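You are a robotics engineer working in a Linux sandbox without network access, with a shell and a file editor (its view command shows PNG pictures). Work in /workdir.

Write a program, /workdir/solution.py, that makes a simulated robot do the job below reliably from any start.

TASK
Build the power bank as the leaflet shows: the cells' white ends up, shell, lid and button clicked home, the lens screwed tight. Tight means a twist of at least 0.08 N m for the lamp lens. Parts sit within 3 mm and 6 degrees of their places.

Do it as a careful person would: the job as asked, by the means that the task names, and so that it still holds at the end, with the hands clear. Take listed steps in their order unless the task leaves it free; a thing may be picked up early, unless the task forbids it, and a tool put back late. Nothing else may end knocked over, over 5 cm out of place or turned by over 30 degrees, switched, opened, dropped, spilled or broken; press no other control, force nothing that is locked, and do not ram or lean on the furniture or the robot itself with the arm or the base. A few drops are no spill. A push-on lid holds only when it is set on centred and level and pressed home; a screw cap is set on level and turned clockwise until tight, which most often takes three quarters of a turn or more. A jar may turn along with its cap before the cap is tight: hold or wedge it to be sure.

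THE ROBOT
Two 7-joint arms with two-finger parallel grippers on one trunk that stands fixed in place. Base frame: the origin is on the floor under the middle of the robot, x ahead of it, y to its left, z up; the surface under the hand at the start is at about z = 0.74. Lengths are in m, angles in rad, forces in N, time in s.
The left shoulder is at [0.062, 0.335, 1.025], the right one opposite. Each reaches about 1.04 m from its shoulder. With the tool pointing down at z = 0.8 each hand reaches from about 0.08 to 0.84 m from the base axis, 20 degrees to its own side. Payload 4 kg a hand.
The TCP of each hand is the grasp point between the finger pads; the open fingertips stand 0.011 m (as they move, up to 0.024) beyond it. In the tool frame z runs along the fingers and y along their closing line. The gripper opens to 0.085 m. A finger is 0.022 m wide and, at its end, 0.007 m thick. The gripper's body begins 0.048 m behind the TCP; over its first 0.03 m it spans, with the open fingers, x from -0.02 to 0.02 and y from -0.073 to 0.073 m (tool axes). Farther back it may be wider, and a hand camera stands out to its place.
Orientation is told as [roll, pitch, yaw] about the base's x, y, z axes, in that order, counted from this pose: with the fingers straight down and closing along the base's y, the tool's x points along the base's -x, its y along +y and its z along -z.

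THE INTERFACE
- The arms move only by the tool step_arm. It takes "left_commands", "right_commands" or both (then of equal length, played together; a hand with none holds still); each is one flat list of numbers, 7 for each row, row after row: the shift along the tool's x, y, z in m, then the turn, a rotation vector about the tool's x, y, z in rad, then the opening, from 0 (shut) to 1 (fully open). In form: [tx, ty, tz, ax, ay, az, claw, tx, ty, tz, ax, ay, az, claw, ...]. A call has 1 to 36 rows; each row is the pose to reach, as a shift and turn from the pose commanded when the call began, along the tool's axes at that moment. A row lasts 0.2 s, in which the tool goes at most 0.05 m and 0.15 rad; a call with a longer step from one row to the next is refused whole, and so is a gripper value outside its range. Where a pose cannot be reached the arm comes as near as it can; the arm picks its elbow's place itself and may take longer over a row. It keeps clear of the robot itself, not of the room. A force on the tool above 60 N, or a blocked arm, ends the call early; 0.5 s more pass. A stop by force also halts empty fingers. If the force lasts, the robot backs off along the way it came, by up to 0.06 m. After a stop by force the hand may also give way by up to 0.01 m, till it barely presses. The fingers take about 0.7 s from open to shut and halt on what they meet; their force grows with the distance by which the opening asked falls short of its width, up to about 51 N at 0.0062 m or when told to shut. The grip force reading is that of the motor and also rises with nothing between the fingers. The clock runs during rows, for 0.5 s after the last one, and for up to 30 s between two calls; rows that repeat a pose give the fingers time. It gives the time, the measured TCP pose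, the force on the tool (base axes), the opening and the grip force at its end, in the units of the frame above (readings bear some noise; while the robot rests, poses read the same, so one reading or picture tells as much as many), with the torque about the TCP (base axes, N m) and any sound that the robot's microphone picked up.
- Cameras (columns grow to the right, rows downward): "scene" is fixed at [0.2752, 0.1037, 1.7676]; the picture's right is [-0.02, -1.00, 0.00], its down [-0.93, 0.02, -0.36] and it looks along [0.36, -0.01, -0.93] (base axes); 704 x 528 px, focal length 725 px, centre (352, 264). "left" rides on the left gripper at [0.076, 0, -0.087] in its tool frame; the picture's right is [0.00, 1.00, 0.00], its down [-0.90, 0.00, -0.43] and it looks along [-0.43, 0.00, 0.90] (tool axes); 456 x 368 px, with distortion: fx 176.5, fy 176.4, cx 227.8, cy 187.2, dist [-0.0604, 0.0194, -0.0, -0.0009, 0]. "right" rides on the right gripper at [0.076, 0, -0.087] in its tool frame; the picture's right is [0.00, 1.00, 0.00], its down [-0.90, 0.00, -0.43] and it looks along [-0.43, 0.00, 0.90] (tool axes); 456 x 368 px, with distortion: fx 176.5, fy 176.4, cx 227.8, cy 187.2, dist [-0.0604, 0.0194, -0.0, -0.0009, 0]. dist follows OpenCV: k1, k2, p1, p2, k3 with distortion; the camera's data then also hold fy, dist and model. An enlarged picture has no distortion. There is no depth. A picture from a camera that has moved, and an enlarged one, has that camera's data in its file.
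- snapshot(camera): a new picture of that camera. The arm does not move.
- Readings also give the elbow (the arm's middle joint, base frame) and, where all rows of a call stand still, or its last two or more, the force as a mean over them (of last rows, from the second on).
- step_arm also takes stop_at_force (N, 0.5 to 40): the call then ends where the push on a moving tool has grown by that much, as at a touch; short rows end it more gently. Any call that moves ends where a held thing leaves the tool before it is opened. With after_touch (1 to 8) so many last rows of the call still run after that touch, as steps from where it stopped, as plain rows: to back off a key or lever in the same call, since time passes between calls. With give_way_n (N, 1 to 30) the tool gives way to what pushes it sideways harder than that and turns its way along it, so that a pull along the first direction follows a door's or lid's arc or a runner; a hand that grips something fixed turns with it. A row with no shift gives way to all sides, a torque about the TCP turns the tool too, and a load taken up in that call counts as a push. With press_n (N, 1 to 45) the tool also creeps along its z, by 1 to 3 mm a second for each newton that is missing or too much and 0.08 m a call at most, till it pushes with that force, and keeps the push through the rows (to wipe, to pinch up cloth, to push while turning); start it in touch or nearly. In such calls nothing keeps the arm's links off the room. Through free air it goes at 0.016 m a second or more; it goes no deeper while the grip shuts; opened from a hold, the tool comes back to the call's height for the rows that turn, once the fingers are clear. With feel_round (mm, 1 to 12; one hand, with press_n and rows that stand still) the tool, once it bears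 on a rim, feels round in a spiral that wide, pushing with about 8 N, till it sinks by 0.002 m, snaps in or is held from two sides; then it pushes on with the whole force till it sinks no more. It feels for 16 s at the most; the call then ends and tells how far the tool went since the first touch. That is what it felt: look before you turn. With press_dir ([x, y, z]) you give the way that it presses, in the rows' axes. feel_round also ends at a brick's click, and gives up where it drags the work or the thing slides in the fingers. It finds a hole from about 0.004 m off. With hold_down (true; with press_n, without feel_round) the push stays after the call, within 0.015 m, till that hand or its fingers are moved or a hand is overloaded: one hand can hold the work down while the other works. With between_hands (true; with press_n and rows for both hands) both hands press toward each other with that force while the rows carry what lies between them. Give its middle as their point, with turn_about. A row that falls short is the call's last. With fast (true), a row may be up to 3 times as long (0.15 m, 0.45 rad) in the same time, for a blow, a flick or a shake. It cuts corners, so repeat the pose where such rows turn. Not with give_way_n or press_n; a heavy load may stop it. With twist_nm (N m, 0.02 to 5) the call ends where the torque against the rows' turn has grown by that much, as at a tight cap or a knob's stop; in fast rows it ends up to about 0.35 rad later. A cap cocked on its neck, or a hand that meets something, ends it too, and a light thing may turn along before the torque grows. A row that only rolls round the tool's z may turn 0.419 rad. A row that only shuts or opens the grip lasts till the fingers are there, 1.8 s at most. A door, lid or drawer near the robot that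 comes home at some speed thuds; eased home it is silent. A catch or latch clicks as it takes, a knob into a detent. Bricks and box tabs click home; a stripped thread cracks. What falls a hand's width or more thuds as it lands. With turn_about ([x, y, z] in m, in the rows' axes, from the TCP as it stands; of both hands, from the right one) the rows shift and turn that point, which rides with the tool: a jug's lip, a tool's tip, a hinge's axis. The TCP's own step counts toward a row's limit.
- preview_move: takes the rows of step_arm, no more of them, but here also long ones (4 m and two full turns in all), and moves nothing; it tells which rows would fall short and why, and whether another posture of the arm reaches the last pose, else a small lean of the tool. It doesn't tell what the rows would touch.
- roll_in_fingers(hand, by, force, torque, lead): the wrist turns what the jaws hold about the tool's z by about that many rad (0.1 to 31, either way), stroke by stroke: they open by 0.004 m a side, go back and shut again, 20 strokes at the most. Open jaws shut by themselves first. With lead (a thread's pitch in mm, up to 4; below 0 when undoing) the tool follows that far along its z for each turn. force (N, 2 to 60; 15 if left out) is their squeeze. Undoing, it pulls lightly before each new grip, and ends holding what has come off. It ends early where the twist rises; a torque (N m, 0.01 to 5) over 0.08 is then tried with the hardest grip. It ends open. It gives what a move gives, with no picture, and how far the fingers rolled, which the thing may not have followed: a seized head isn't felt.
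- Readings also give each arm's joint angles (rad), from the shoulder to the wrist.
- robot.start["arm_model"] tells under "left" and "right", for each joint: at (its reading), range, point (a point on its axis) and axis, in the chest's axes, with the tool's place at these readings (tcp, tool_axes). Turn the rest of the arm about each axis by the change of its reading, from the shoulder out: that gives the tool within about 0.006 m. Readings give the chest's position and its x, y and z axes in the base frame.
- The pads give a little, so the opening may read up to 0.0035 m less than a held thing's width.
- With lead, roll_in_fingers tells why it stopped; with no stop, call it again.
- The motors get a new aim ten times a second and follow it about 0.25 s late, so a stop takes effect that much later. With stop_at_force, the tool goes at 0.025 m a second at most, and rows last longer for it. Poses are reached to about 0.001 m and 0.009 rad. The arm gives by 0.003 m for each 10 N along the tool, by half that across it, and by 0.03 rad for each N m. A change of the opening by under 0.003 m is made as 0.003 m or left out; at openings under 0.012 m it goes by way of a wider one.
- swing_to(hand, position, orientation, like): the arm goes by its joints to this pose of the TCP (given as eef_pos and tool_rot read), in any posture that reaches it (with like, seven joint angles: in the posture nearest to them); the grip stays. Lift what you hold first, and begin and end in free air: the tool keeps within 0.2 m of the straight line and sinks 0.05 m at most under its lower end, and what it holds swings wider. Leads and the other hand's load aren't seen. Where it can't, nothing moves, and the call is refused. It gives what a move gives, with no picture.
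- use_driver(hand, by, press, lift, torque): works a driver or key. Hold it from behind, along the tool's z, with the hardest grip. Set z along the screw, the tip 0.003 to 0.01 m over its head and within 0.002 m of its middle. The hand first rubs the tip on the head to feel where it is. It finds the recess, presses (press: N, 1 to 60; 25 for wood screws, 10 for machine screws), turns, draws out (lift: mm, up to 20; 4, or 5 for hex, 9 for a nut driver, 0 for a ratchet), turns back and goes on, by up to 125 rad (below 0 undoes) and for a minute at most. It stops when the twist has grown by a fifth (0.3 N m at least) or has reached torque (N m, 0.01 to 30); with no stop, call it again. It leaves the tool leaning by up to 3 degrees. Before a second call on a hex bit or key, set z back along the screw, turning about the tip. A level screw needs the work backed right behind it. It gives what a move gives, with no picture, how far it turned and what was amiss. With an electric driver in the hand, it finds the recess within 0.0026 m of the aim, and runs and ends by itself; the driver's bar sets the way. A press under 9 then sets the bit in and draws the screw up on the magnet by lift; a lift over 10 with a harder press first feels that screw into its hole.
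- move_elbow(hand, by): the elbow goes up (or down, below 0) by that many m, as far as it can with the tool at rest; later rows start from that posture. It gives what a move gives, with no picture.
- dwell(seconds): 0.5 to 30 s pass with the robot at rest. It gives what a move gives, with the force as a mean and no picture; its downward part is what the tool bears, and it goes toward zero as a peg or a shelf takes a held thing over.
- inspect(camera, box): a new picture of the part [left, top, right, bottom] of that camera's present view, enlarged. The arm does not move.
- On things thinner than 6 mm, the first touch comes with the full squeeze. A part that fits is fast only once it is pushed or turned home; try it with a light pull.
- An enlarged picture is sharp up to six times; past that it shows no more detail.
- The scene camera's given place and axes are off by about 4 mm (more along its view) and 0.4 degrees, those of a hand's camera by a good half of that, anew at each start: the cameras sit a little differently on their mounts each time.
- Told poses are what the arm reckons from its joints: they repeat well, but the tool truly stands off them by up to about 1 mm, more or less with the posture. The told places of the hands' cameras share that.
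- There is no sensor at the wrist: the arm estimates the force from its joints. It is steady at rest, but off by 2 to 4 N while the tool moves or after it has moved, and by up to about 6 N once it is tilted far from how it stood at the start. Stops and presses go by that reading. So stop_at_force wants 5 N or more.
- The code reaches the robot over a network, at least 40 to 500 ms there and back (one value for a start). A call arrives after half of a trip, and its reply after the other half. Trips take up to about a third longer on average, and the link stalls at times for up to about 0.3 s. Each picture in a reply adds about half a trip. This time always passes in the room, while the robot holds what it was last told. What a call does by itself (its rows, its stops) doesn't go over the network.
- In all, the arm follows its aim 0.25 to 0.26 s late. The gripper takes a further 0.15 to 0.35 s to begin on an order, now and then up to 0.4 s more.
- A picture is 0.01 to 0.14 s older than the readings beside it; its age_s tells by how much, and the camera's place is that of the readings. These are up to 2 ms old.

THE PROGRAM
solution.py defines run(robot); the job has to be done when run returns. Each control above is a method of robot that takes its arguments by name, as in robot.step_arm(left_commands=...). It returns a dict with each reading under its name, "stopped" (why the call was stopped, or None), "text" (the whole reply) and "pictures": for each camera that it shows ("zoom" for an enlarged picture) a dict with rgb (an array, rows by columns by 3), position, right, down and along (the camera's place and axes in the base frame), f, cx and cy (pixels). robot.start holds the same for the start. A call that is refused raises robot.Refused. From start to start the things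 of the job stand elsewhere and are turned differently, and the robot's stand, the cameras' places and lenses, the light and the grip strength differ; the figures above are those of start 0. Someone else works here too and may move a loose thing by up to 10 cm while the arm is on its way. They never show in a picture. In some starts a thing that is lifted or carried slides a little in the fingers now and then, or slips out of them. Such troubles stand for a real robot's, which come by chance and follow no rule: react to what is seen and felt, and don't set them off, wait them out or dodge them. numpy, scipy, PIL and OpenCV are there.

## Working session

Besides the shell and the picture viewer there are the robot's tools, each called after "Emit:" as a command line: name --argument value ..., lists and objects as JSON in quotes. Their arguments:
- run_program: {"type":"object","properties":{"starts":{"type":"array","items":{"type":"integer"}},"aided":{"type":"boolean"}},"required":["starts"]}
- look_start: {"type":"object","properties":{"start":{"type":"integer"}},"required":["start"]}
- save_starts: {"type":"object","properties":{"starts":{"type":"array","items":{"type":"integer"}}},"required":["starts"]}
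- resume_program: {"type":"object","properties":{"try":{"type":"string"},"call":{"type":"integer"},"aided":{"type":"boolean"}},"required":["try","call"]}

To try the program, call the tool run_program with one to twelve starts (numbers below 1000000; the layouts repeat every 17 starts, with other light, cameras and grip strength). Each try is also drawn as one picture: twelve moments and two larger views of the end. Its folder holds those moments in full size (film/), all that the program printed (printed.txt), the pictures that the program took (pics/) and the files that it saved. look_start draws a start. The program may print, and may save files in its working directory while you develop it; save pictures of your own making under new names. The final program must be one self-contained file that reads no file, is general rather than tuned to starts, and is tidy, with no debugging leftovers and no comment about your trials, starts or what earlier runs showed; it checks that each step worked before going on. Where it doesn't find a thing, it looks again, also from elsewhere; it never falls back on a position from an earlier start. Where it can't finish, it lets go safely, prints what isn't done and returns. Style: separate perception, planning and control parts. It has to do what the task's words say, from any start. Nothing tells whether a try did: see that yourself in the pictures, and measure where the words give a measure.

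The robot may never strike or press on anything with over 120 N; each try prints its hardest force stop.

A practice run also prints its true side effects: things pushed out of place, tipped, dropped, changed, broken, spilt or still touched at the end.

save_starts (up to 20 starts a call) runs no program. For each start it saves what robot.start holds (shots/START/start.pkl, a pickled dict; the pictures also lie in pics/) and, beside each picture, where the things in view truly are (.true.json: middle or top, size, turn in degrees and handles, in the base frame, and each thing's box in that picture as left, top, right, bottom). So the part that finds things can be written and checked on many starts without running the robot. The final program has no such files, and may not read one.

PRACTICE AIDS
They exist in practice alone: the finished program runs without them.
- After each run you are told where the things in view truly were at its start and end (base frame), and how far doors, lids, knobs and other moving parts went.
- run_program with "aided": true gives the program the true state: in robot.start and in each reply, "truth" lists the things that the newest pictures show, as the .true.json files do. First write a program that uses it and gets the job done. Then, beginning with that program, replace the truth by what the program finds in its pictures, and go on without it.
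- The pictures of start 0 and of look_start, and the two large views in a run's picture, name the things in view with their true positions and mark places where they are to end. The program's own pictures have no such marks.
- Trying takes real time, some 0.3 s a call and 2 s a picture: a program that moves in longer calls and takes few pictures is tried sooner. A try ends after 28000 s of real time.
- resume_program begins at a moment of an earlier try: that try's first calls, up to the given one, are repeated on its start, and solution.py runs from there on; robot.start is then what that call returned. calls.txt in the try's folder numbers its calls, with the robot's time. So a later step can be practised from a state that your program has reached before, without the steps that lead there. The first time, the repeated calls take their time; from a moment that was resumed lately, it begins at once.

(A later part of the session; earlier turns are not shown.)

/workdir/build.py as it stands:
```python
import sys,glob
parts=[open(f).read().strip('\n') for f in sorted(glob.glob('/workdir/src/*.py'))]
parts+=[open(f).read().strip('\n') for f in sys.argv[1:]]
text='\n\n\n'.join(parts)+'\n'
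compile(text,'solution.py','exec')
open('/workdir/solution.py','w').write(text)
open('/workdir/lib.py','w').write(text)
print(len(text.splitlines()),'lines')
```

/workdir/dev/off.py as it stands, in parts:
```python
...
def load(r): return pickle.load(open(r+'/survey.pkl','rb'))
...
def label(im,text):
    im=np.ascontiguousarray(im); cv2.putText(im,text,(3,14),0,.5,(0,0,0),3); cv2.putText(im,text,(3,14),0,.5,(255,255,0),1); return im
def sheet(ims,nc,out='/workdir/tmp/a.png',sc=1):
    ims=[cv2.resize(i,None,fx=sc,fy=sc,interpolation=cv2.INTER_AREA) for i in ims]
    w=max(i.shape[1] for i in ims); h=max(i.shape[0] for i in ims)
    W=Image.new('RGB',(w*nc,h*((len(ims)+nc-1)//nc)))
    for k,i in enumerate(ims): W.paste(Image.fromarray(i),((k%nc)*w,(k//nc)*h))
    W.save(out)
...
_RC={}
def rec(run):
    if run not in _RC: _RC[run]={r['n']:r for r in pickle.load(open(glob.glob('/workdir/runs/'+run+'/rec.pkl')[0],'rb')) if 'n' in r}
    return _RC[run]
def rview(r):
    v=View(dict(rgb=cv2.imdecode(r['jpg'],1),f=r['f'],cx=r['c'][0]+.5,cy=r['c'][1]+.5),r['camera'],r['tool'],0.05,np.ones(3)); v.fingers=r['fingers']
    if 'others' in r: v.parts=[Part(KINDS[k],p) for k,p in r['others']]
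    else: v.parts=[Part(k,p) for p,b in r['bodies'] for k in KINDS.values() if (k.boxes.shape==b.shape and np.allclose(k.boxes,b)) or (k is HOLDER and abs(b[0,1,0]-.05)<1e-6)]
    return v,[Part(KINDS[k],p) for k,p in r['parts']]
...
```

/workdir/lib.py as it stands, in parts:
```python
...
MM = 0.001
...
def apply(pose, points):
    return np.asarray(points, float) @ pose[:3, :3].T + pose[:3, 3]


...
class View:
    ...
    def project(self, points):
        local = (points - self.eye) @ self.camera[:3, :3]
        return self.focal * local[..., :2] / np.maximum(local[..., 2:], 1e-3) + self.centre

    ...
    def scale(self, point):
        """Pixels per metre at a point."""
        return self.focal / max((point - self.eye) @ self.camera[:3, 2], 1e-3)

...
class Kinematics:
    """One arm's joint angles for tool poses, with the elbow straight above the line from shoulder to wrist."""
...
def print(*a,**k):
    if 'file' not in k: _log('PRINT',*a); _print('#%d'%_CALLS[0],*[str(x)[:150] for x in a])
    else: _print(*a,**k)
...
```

Emit:
run_program --starts '[82,83,84,85,86,97,96]' --aided false

```text
start 82: the program ran to its end; ended at 1050 s after 492 calls; force stops 0; side effects: none; picture: runs/027_start82/film.png
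truly, at the start (base frame, m): lithium cell middle [0.552, -0.006, 0.778], turned -75.0 degrees; lithium cell middle [0.527, 0.423, 0.778], turned 75.0 degrees; lithium cell middle [0.592, 0.279, 0.778], turned 23.0 degrees; lithium cell middle [0.769, 0.194, 0.778], turned -159.0 degrees; lithium cell middle [0.71, 0.212, 0.778], turned 3.0 degrees; lithium cell middle [0.683, 0.447, 0.778], turned 127.0 degrees; contact cover middle [0.702, 0.301, 0.755], turned 154.0 degrees; charging board middle [0.735, -0.03, 0.759], turned -90.0 degrees; power bank shell middle [0.645, 0.009, 0.774], turned 40.0 degrees; power bank lid middle [0.653, -0.203, 0.756], turned -170.0 degrees; power button middle [0.511, -0.176, 0.753], turned 51.0 degrees; lamp lens middle [0.781, -0.152, 0.755], turned 78.0 degrees; cell holder middle [0.645, 0.13, 0.756], turned -90.0 degrees; green work mat middle [0.66, 0.13, 0.747], turned -90.0 degrees
truly, at the end (base frame, m): lithium cell middle [0.634, 0.13, 0.783], turned -44.0 degrees; lithium cell middle [0.657, 0.105, 0.783], turned -58.0 degrees; lithium cell middle [0.657, 0.13, 0.783], turned 13.0 degrees; lithium cell middle [0.634, 0.105, 0.783], turned -70.0 degrees; lithium cell middle [0.657, 0.153, 0.783], turned -71.0 degrees; contact cover middle [0.646, 0.129, 0.818], turned 90.0 degrees; charging board middle [0.646, 0.129, 0.825], turned -90.0 degrees; power bank shell middle [0.646, 0.129, 0.795], turned -90.0 degrees; power bank lid middle [0.646, 0.129, 0.838], turned -90.0 degrees; power button middle [0.646, 0.102, 0.844], turned 90.0 degrees; lamp lens middle [0.646, 0.152, 0.852], turned 80.0 degrees; white plug middle [0.427, 0.719, 0.751], turned -90.0 degrees; mini computer middle [0.542, 0.747, 0.774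], turned -90.0 degrees; white lead middle [0.334, 0.765, 0.749]
#49 cell: the fingers did not get hold of the cell
#114 cell: stopped in row 11 (left hand): the held thing left the tool; the commanded pose is now the measured one
calls 492 sim 1050 cpu 111 elbow-wall 0.15

start 83: the program ran to its end; ended at 889 s after 370 calls; force stops 0; side effects: none; picture: runs/027_start83/film.png
truly, at the start (base frame, m): lithium cell middle [0.537, 0.335, 0.778], turned 72.0 degrees; lithium cell middle [0.49, 0.164, 0.778], turned -136.0 degrees; lithium cell middle [0.491, 0.093, 0.778], turned 50.0 degrees; lithium cell middle [0.686, -0.029, 0.778], turned -48.0 degrees; lithium cell middle [0.638, 0.101, 0.778], turned -133.0 degrees; lithium cell middle [0.738, 0.278, 0.778], turned 12.0 degrees; contact cover middle [0.677, 0.245, 0.755], turned 76.0 degrees; charging board middle [0.685, -0.13, 0.759], turned -90.0 degrees; power bank shell middle [0.576, -0.147, 0.774], turned -140.0 degrees; power bank lid middle [0.697, -0.309, 0.755], turned 154.0 degrees; power button middle [0.469, -0.193, 0.753], turned -161.0 degrees; lamp lens middle [0.584, -0.266, 0.755], turned -24.0 degrees; cell holder middle [0.595, 0.03, 0.756], turned -90.0 degrees; green work mat middle [0.61, 0.03, 0.747], turned -90.0 degrees; power bank leaflet middle [0.89, -0.02, 0.873], turned -90.0 degrees
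truly, at the end (base frame, m): lithium cell middle [0.584, 0.006, 0.783], turned 116.0 degrees; lithium cell middle [0.584, 0.031, 0.783], turned -122.0 degrees; lithium cell middle [0.606, 0.03, 0.783], turned 50.0 degrees; lithium cell middle [0.607, 0.054, 0.783], turned 165.0 degrees; lithium cell middle [0.584, 0.054, 0.783], turned 60.0 degrees; contact cover middle [0.595, 0.03, 0.818], turned -90.0 degrees; charging board middle [0.596, 0.03, 0.825], turned -90.0 degrees; power bank shell middle [0.595, 0.03, 0.795], turned -90.0 degrees; power bank lid middle [0.595, 0.03, 0.838], turned -90.0 degrees; power button middle [0.595, 0.003, 0.844], turned 180.0 degrees; lamp lens middle [0.595, 0.053, 0.852], turned -10.0 degrees; mini computer middle [0.492, 0.647, 0.774], turned -90.0 degrees; white plug middle [0.377, 0.619, 0.751], turned -90.0 degrees; white plug middle [0.377, 0.711, 0.751], turned -90.0 degrees; white lead middle [0.283, 0.665, 0.749]
#88 cell: stopped in row 7 (left hand): the held thing left the tool; the commanded pose is now the measured one
calls 370 sim 889 cpu 98 elbow-wall 0.18

start 84: the program ran to its end; ended at 786 s after 347 calls; force stops 0; side effects: none; picture: runs/027_start84/film.png
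truly, at the start (base frame, m): lithium cell middle [0.532, 0.084, 0.778], turned -149.0 degrees; lithium cell middle [0.515, 0.357, 0.778], turned -28.0 degrees; lithium cell middle [0.503, 0.302, 0.778], turned -84.0 degrees; lithium cell middle [0.676, 0.027, 0.778], turned -48.0 degrees; lithium cell middle [0.717, 0.076, 0.778], turned 125.0 degrees; lithium cell middle [0.715, 0.264, 0.778], turned -146.0 degrees; contact cover middle [0.654, 0.246, 0.755], turned -109.0 degrees; charging board middle [0.685, -0.13, 0.759], turned -90.0 degrees; power bank shell middle [0.582, -0.126, 0.774], turned -67.0 degrees; power bank lid middle [0.693, -0.278, 0.756], turned 42.0 degrees; power button middle [0.475, -0.257, 0.753], turned 164.0 degrees; lamp lens middle [0.502, -0.098, 0.755], turned 29.0 degrees; cell holder middle [0.595, 0.03, 0.756], turned -90.0 degrees; green work mat middle [0.61, 0.03, 0.747], turned -90.0 degrees; power bank leaflet middle [0.871, 0.046, 0.873], turned -90.0 degrees
truly, at the end (base frame, m): lithium cell middle [0.608, 0.054, 0.783], turned 150.0 degrees; lithium cell middle [0.607, 0.006, 0.783], turned -120.0 degrees; lithium cell middle [0.585, 0.055, 0.783], turned -128.0 degrees; lithium cell middle [0.607, 0.03, 0.783], turned -49.0 degrees; lithium cell middle [0.584, 0.03, 0.783], turned -133.0 degrees; contact cover middle [0.596, 0.03, 0.818], turned 90.0 degrees; charging board middle [0.596, 0.03, 0.825], turned -90.0 degrees; power bank shell middle [0.595, 0.03, 0.795], turned -90.0 degrees; power bank lid middle [0.595, 0.03, 0.838], turned -90.0 degrees; power button middle [0.595, 0.003, 0.844], turned 180.0 degrees; lamp lens middle [0.596, 0.053, 0.852], turned 45.0 degrees; mini computer middle [0.492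, 0.647, 0.774], turned -90.0 degrees; white plug middle [0.377, 0.619, 0.751], turned -90.0 degrees; white plug middle [0.377, 0.711, 0.751], turned -90.0 degrees; white lead middle [0.283, 0.665, 0.749]
calls 347 sim 786 cpu 72 elbow-wall 0.23

start 85: the program ran to its end; ended at 1037 s after 485 calls; force stops 0; side effects: none; picture: runs/027_start85/film.png
truly, at the start (base frame, m): lithium cell middle [0.587, 0.458, 0.778], turned -87.0 degrees; lithium cell middle [0.518, -0.009, 0.778], turned -137.0 degrees; lithium cell middle [0.522, 0.434, 0.778], turned 77.0 degrees; lithium cell middle [0.616, 0.251, 0.778], turned -112.0 degrees; lithium cell middle [0.742, 0.118, 0.778], turned -96.0 degrees; lithium cell middle [0.694, 0.437, 0.778], turned 158.0 degrees; contact cover middle [0.74, 0.315, 0.755], turned -104.0 degrees; charging board middle [0.735, -0.03, 0.759], turned -90.0 degrees; power bank shell middle [0.615, -0.035, 0.783], turned -94.0 degrees; power bank lid middle [0.758, -0.204, 0.756], turned 164.0 degrees; power button middle [0.523, -0.179, 0.753], turned -148.0 degrees; lamp lens middle [0.644, -0.192, 0.755], turned -164.0 degrees; cell holder middle [0.645, 0.13, 0.756], turned -90.0 degrees; green work mat middle [0.66, 0.13, 0.747], turned -90.0 degrees; mini computer middle [0.542, 0.747, 0.774], turned -90.0 degrees; white plug middle [0.427, 0.719, 0.751], turned -90.0 degrees
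truly, at the end (base frame, m): lithium cell middle [0.657, 0.154, 0.783], turned 169.0 degrees; lithium cell middle [0.634, 0.13, 0.783], turned -108.0 degrees; lithium cell middle [0.657, 0.106, 0.783], turned -30.0 degrees; lithium cell middle [0.657, 0.13, 0.783], turned -113.0 degrees; lithium cell middle [0.634, 0.106, 0.783], turned -7.0 degrees; lithium cell middle [0.634, 0.154, 0.783], turned 162.0 degrees; contact cover middle [0.645, 0.13, 0.818], turned 90.0 degrees; charging board middle [0.645, 0.131, 0.825], turned -90.0 degrees; power bank shell middle [0.645, 0.13, 0.795], turned -90.0 degrees; power bank lid middle [0.645, 0.13, 0.838], turned -90.0 degrees; power button middle [0.645, 0.103, 0.844], turned -90.0 degrees; lamp lens middle [0.646, 0.153, 0.852], turned -178.0 degrees; white plug middle [0.427, 0.719, 0.751], turned -90.0 degrees; mini computer middle [0.542, 0.747, 0.774], turned -90.0 degrees; white lead middle [0.333, 0.765, 0.749]
#169 cell: stopped in row 8 (left hand): the held thing left the tool; the commanded pose is now the measured one
#422 button: the fingers did not get hold of the button
calls 485 sim 1037 cpu 128 elbow-wall 0.16

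start 86: the program ran to its end; ended at 890 s after 428 calls; force stops 0; side effects: none; picture: runs/027_start86/film.png
truly, at the start (base frame, m): lithium cell middle [0.606, 0.177, 0.778], turned 76.0 degrees; lithium cell middle [0.587, 0.121, 0.778], turned 165.0 degrees; lithium cell middle [0.5, 0.356, 0.772], turned 136.0 degrees; lithium cell middle [0.731, 0.006, 0.778], turned -134.0 degrees; lithium cell middle [0.747, 0.095, 0.778], turned 179.0 degrees; lithium cell middle [0.695, 0.339, 0.778], turned 107.0 degrees; contact cover middle [0.769, 0.199, 0.755], turned 44.0 degrees; charging board middle [0.735, -0.08, 0.759], turned -90.0 degrees; power bank shell middle [0.615, -0.085, 0.783], turned -94.0 degrees; power bank lid middle [0.744, -0.215, 0.756], turned 168.0 degrees; power button middle [0.532, -0.259, 0.747], turned 67.0 degrees; lamp lens middle [0.553, 0.064, 0.755], turned -152.0 degrees; cell holder middle [0.645, 0.08, 0.756], turned -90.0 degrees; green work mat middle [0.66, 0.08, 0.747], turned -90.0 degrees
truly, at the end (base frame, m): lithium cell middle [0.657, 0.056, 0.783], turned 1.0 degrees; lithium cell middle [0.634, 0.08, 0.783], turned -164.0 degrees; lithium cell middle [0.657, 0.08, 0.783], turned 111.0 degrees; lithium cell middle [0.634, 0.056, 0.783], turned -59.0 degrees; lithium cell middle [0.657, 0.103, 0.783], turned 106.0 degrees; lithium cell middle [0.634, 0.104, 0.783], turned 63.0 degrees; contact cover middle [0.645, 0.08, 0.818], turned -90.0 degrees; power bank shell middle [0.646, 0.08, 0.795], turned -90.0 degrees; power bank lid middle [0.646, 0.08, 0.838], turned -90.0 degrees; power button middle [0.646, 0.053, 0.844], turned -180.0 degrees; lamp lens middle [0.646,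 0.103, 0.852], turned -150.0 degrees; white plug middle [0.427, 0.669, 0.751], turned -90.0 degrees; mini computer middle [0.542, 0.697, 0.774], turned -90.0 degrees; white lead middle [0.334, 0.715, 0.749]; white plug middle [0.427, 0.761, 0.751], turned -90.0 degrees
calls 428 sim 890 cpu 127 elbow-wall 0.19

start 97: the program ran to its end; ended at 1015 s after 443 calls; force stops 0; side effects: none; picture: runs/027_start97/film.png
truly, at the start (base frame, m): lithium cell middle [0.541, -0.002, 0.778], turned -18.0 degrees; lithium cell middle [0.541, 0.282, 0.778], turned -13.0 degrees; lithium cell middle [0.554, 0.063, 0.778], turned 146.0 degrees; lithium cell middle [0.747, 0.134, 0.778], turned -54.0 degrees; lithium cell middle [0.8, -0.013, 0.778], turned -123.0 degrees; lithium cell middle [0.624, 0.351, 0.778], turned 83.0 degrees; contact cover middle [0.706, 0.265, 0.755], turned -65.0 degrees; charging board middle [0.735, -0.08, 0.759], turned -90.0 degrees; power bank shell middle [0.616, -0.044, 0.774], turned 36.0 degrees; power bank lid middle [0.764, -0.251, 0.756], turned -84.0 degrees; power button middle [0.483, -0.128, 0.747], turned 59.0 degrees; lamp lens middle [0.498, -0.07, 0.752], turned -42.0 degrees; cell holder middle [0.645, 0.08, 0.756], turned -90.0 degrees; green work mat middle [0.66, 0.08, 0.747], turned -90.0 degrees
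truly, at the end (base frame, m): lithium cell middle [0.634, 0.08, 0.783], turned 14.0 degrees; lithium cell middle [0.658, 0.056, 0.783], turned -91.0 degrees; lithium cell middle [0.657, 0.08, 0.783], turned 145.0 degrees; lithium cell middle [0.657, 0.104, 0.783], turned -142.0 degrees; lithium cell middle [0.634, 0.056, 0.783], turned 127.0 degrees; contact cover middle [0.646, 0.08, 0.818], turned -90.0 degrees; charging board middle [0.646, 0.079, 0.825], turned -90.0 degrees; power bank shell middle [0.646, 0.08, 0.795], turned -90.0 degrees; power bank lid middle [0.646, 0.08, 0.838], turned -90.0 degrees; power button middle [0.646, 0.053, 0.844], turned 90.0 degrees; lamp lens middle [0.646, 0.103, 0.852], turned -47.0 degrees; white plug middle [0.427, 0.669, 0.751], turned -90.0 degrees; mini computer middle [0.542, 0.697, 0.774], turned -90.0 degrees; white lead middle [0.333, 0.715, 0.749]
calls 443 sim 1015 cpu 94 elbow-wall 0.19

start 96: the program ran to its end; ended at 1347 s after 626 calls; force stops 0; side effects: none; picture: runs/027_start96/film.png
truly, at the start (base frame, m): lithium cell middle [0.472, -0.074, 0.749], turned -90.0 degrees; lithium cell middle [0.581, 0.109, 0.778], turned -83.0 degrees; lithium cell middle [0.553, 0.354, 0.778], turned 31.0 degrees; lithium cell middle [0.633, 0.147, 0.778], turned -73.0 degrees; lithium cell middle [0.748, 0.154, 0.778], turned -2.0 degrees; lithium cell middle [0.617, 0.302, 0.778], turned 170.0 degrees; contact cover middle [0.743, 0.29, 0.755], turned -68.0 degrees; charging board middle [0.735, -0.08, 0.759], turned -90.0 degrees; power bank shell middle [0.731, 0.034, 0.774], turned 85.0 degrees; power bank lid middle [0.788, -0.252, 0.755], turned 165.0 degrees; power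 button middle [0.494, -0.25, 0.747], turned 100.0 degrees; lamp lens middle [0.799, -0.18, 0.755], turned 145.0 degrees; cell holder middle [0.645, 0.08, 0.756], turned -90.0 degrees; green work mat middle [0.66, 0.08, 0.747], turned -90.0 degrees
truly, at the end (base frame, m): lithium cell middle [0.634, 0.104, 0.783], turned -173.0 degrees; lithium cell middle [0.657, 0.08, 0.783], turned -83.0 degrees; lithium cell middle [0.634, 0.056, 0.783], turned 75.0 degrees; lithium cell middle [0.634, 0.08, 0.783], turned -58.0 degrees; lithium cell middle [0.657, 0.056, 0.783], turned -50.0 degrees; lithium cell middle [0.658, 0.104, 0.783], turned 79.0 degrees; contact cover middle [0.645, 0.08, 0.818], turned -91.0 degrees; charging board middle [0.645, 0.08, 0.825], turned -91.0 degrees; power bank shell middle [0.645, 0.08, 0.795], turned -90.0 degrees; power bank lid middle [0.645, 0.08, 0.838], turned -90.0 degrees; power button middle [0.645, 0.053, 0.844], turned -90.0 degrees; lamp lens middle [0.646, 0.103, 0.852], turned -120.0 degrees; white plug middle [0.427, 0.669, 0.751], turned -90.0 degrees; mini computer middle [0.542, 0.697, 0.774], turned -90.0 degrees; white lead middle [0.333, 0.715, 0.749]
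#256 cell: stopped in row 10 (left hand): the held thing left the tool; the commanded pose is now the measured one
#544 button: the fingers did not get hold of the button
calls 626 sim 1347 cpu 192 elbow-wall 0.18
```

```bash
cd /workdir && python3 build.py >/dev/null && cat > tmp/six.py <<'E'
# six.py RUNGLOB : the last pictures of the holder (before the cover) and of the shell (before the lid)
import sys,os; sys.path.insert(0,'/workdir/dev')
from off import *
import off
rows=[[],[]]
for path in sorted(glob.glob('/workdir/runs/'+sys.argv[1])):
    run=os.path.basename(path); off._RC.clear(); R=rec(run)
    for row,kind in zip(rows,('holder','shell')):
        rs=[r for r in R.values() if r['tag']=='built' and r['parts'][0][0]==kind and len(r['parts'])==1]
        v,ps=rview(rs[-1]); c=v.project(apply(ps[0].pose,[0,0,.06])); S=170; k=S/2/(66*MM*v.scale(ps[0].middle))
        im=cv2.warpAffine(cv2.GaussianBlur(v.rgb,(0,0),.8).astype(np.uint8),np.array([[k,0,S/2-c[0]*k],[0,k,S/2-c[1]*k]]),(S,S))
        row.append(label(im,run[4:]))
sheet(rows[0]+rows[1],len(rows[0]))
E
python3 tmp/six.py '027_*'; for r in runs/027_*; do echo $r $(grep -c "INSTALLED" $r/trace.txt) snaps $(grep -c snap $r/trace.txt) $(grep -h -E "rolled" $r/trace.txt | awk '{print $4}' | tr '\n' ' ') $(grep -c "rose to the torque" $r/trace.txt) thuds $(grep -c thud $r/trace.txt); done; python3 - <<'E'
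import pickle,glob,numpy as np
for f in sorted(glob.glob('/workdir/runs/02[67]_*/rec.pkl')):
    rs=[r for r in pickle.load(open(f,'rb')) if 'call' in r]
    q=np.array([r[s+'_joint angles'] for r in rs for s in ('left','right')])
    print(f[14:25],'q6min %.2f |q7|max %.2f |q3|max %.2f'%(q[:,5].min(),abs(q[:,6]).max(),abs(q[:,2]).max()),end=' | ')
E
```

```text
runs/027_start82 12 snaps 3 11.903 1 thuds 1
runs/027_start83 12 snaps 3 12.409 1 thuds 0
runs/027_start84 12 snaps 3 12.584 1 thuds 0
runs/027_start85 12 snaps 3 11.903 1 thuds 1
runs/027_start86 12 snaps 3 11.903 1 thuds 0
runs/027_start96 12 snaps 3 12.584 1 thuds 0
runs/027_start97 12 snaps 3 11.903 1 thuds 0
026_start70 q6min 0.55 |q7|max 2.49 |q3|max 0.98 | 026_start71 q6min 0.58 |q7|max 2.46 |q3|max 1.35 | 026_start72 q6min 0.35 |q7|max 2.47 |q3|max 1.03 | 026_start73 q6min 0.52 |q7|max 2.85 |q3|max 1.02 | 026_start74 q6min 0.56 |q7|max 2.37 |q3|max 1.20 | 026_start75 q6min 0.51 |q7|max 2.73 |q3|max 0.93 | 026_start76 q6min 0.51 |q7|max 2.65 |q3|max 1.20 | 026_start77 q6min 0.60 |q7|max 2.78 |q3|max 0.83 | 026_start78 q6min 0.64 |q7|max 2.37 |q3|max 1.46 | 026_start79 q6min 0.24 |q7|max 2.75 |q3|max 1.29 | 026_start80 q6min -1.96 |q7|max 3.06 |q3|max 2.57 | 026_start81 q6min 0.49 |q7|max 2.65 |q3|max 0.77 | 027_start82 q6min 0.56 |q7|max 2.61 |q3|max 1.13 | 027_start83 q6min 0.25 |q7|max 2.66 |q3|max 0.79 | 027_start84 q6min 0.57 |q7|max 2.72 |q3|max 1.18 | 027_start85 q6min 0.56 |q7|max 2.55 |q3|max 1.13 | 027_start86 q6min 0.58 |q7|max 2.63 |q3|max 0.59 | 027_start96 q6min 0.24 |q7|max 2.79 |q3|max 1.16 | 027_start97 q6min 0.47 |q7|max 2.58 |q3|max 0.87 | 
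```

View /workdir/tmp/a.png

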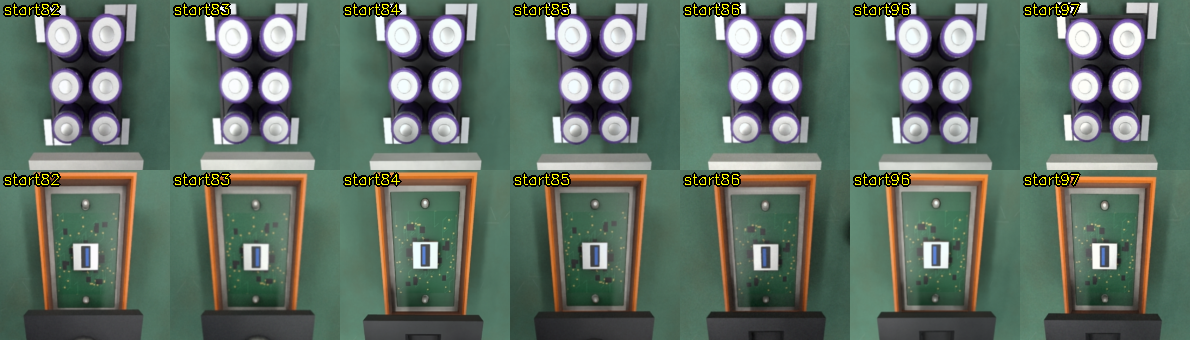

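View /workdir/runs/027_start86/film.png

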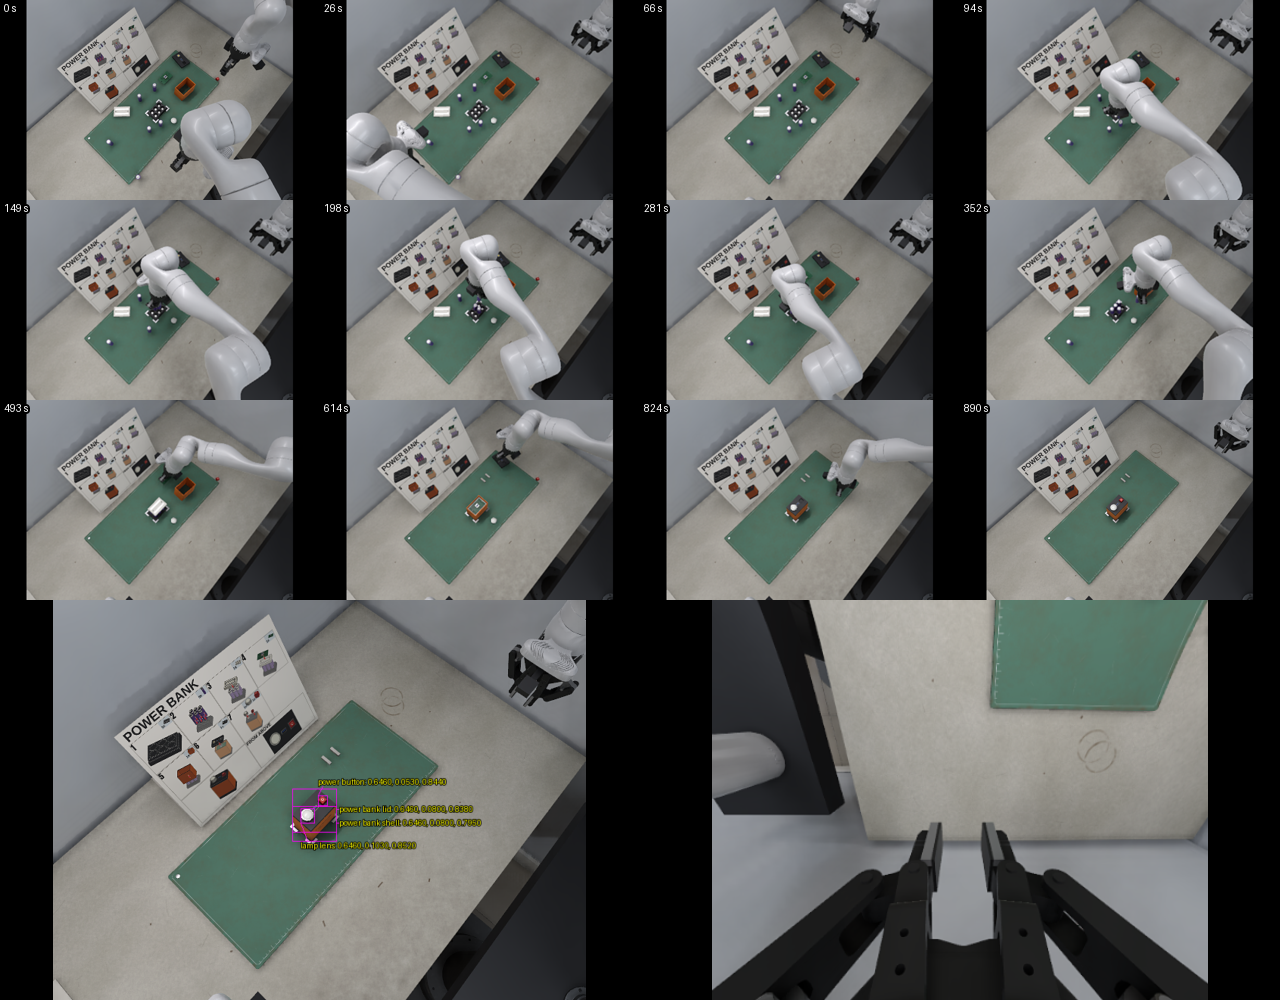

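```bash
cd /workdir && cp -r src tmp/src_027
python3 build.py dev/trace.py
```

```text
2238 lines
```

```bash
cd /workdir && ls && wc -l src/*.py solution.py && diff -r src tmp/src_027 && echo same
```

```text
build.py
dev
lib.py
pics
runs
shots
solution.py
src
start0
tmp
trace.txt
   119 src/a_geometry.py
   367 src/b_models.py
   341 src/c_vision.py
   285 src/c_worldfind.py
    77 src/d_kinematics.py
   296 src/e_planner.py
   134 src/f_arm.py
   519 src/g_builder.py
  2238 solution.py
  4376 total
same
```

```bash
cd /workdir && python3 build.py && wc -l solution.py && python3 -c "import ast,sys; ast.parse(open('solution.py').read()); print('ok')" && grep -nE "open\(|pickle|truth|imwrite|savez|\.save\(" solution.py; cp solution.py tmp/solution_plain_027.py
```

```text
2152 lines
2152 solution.py
ok
```

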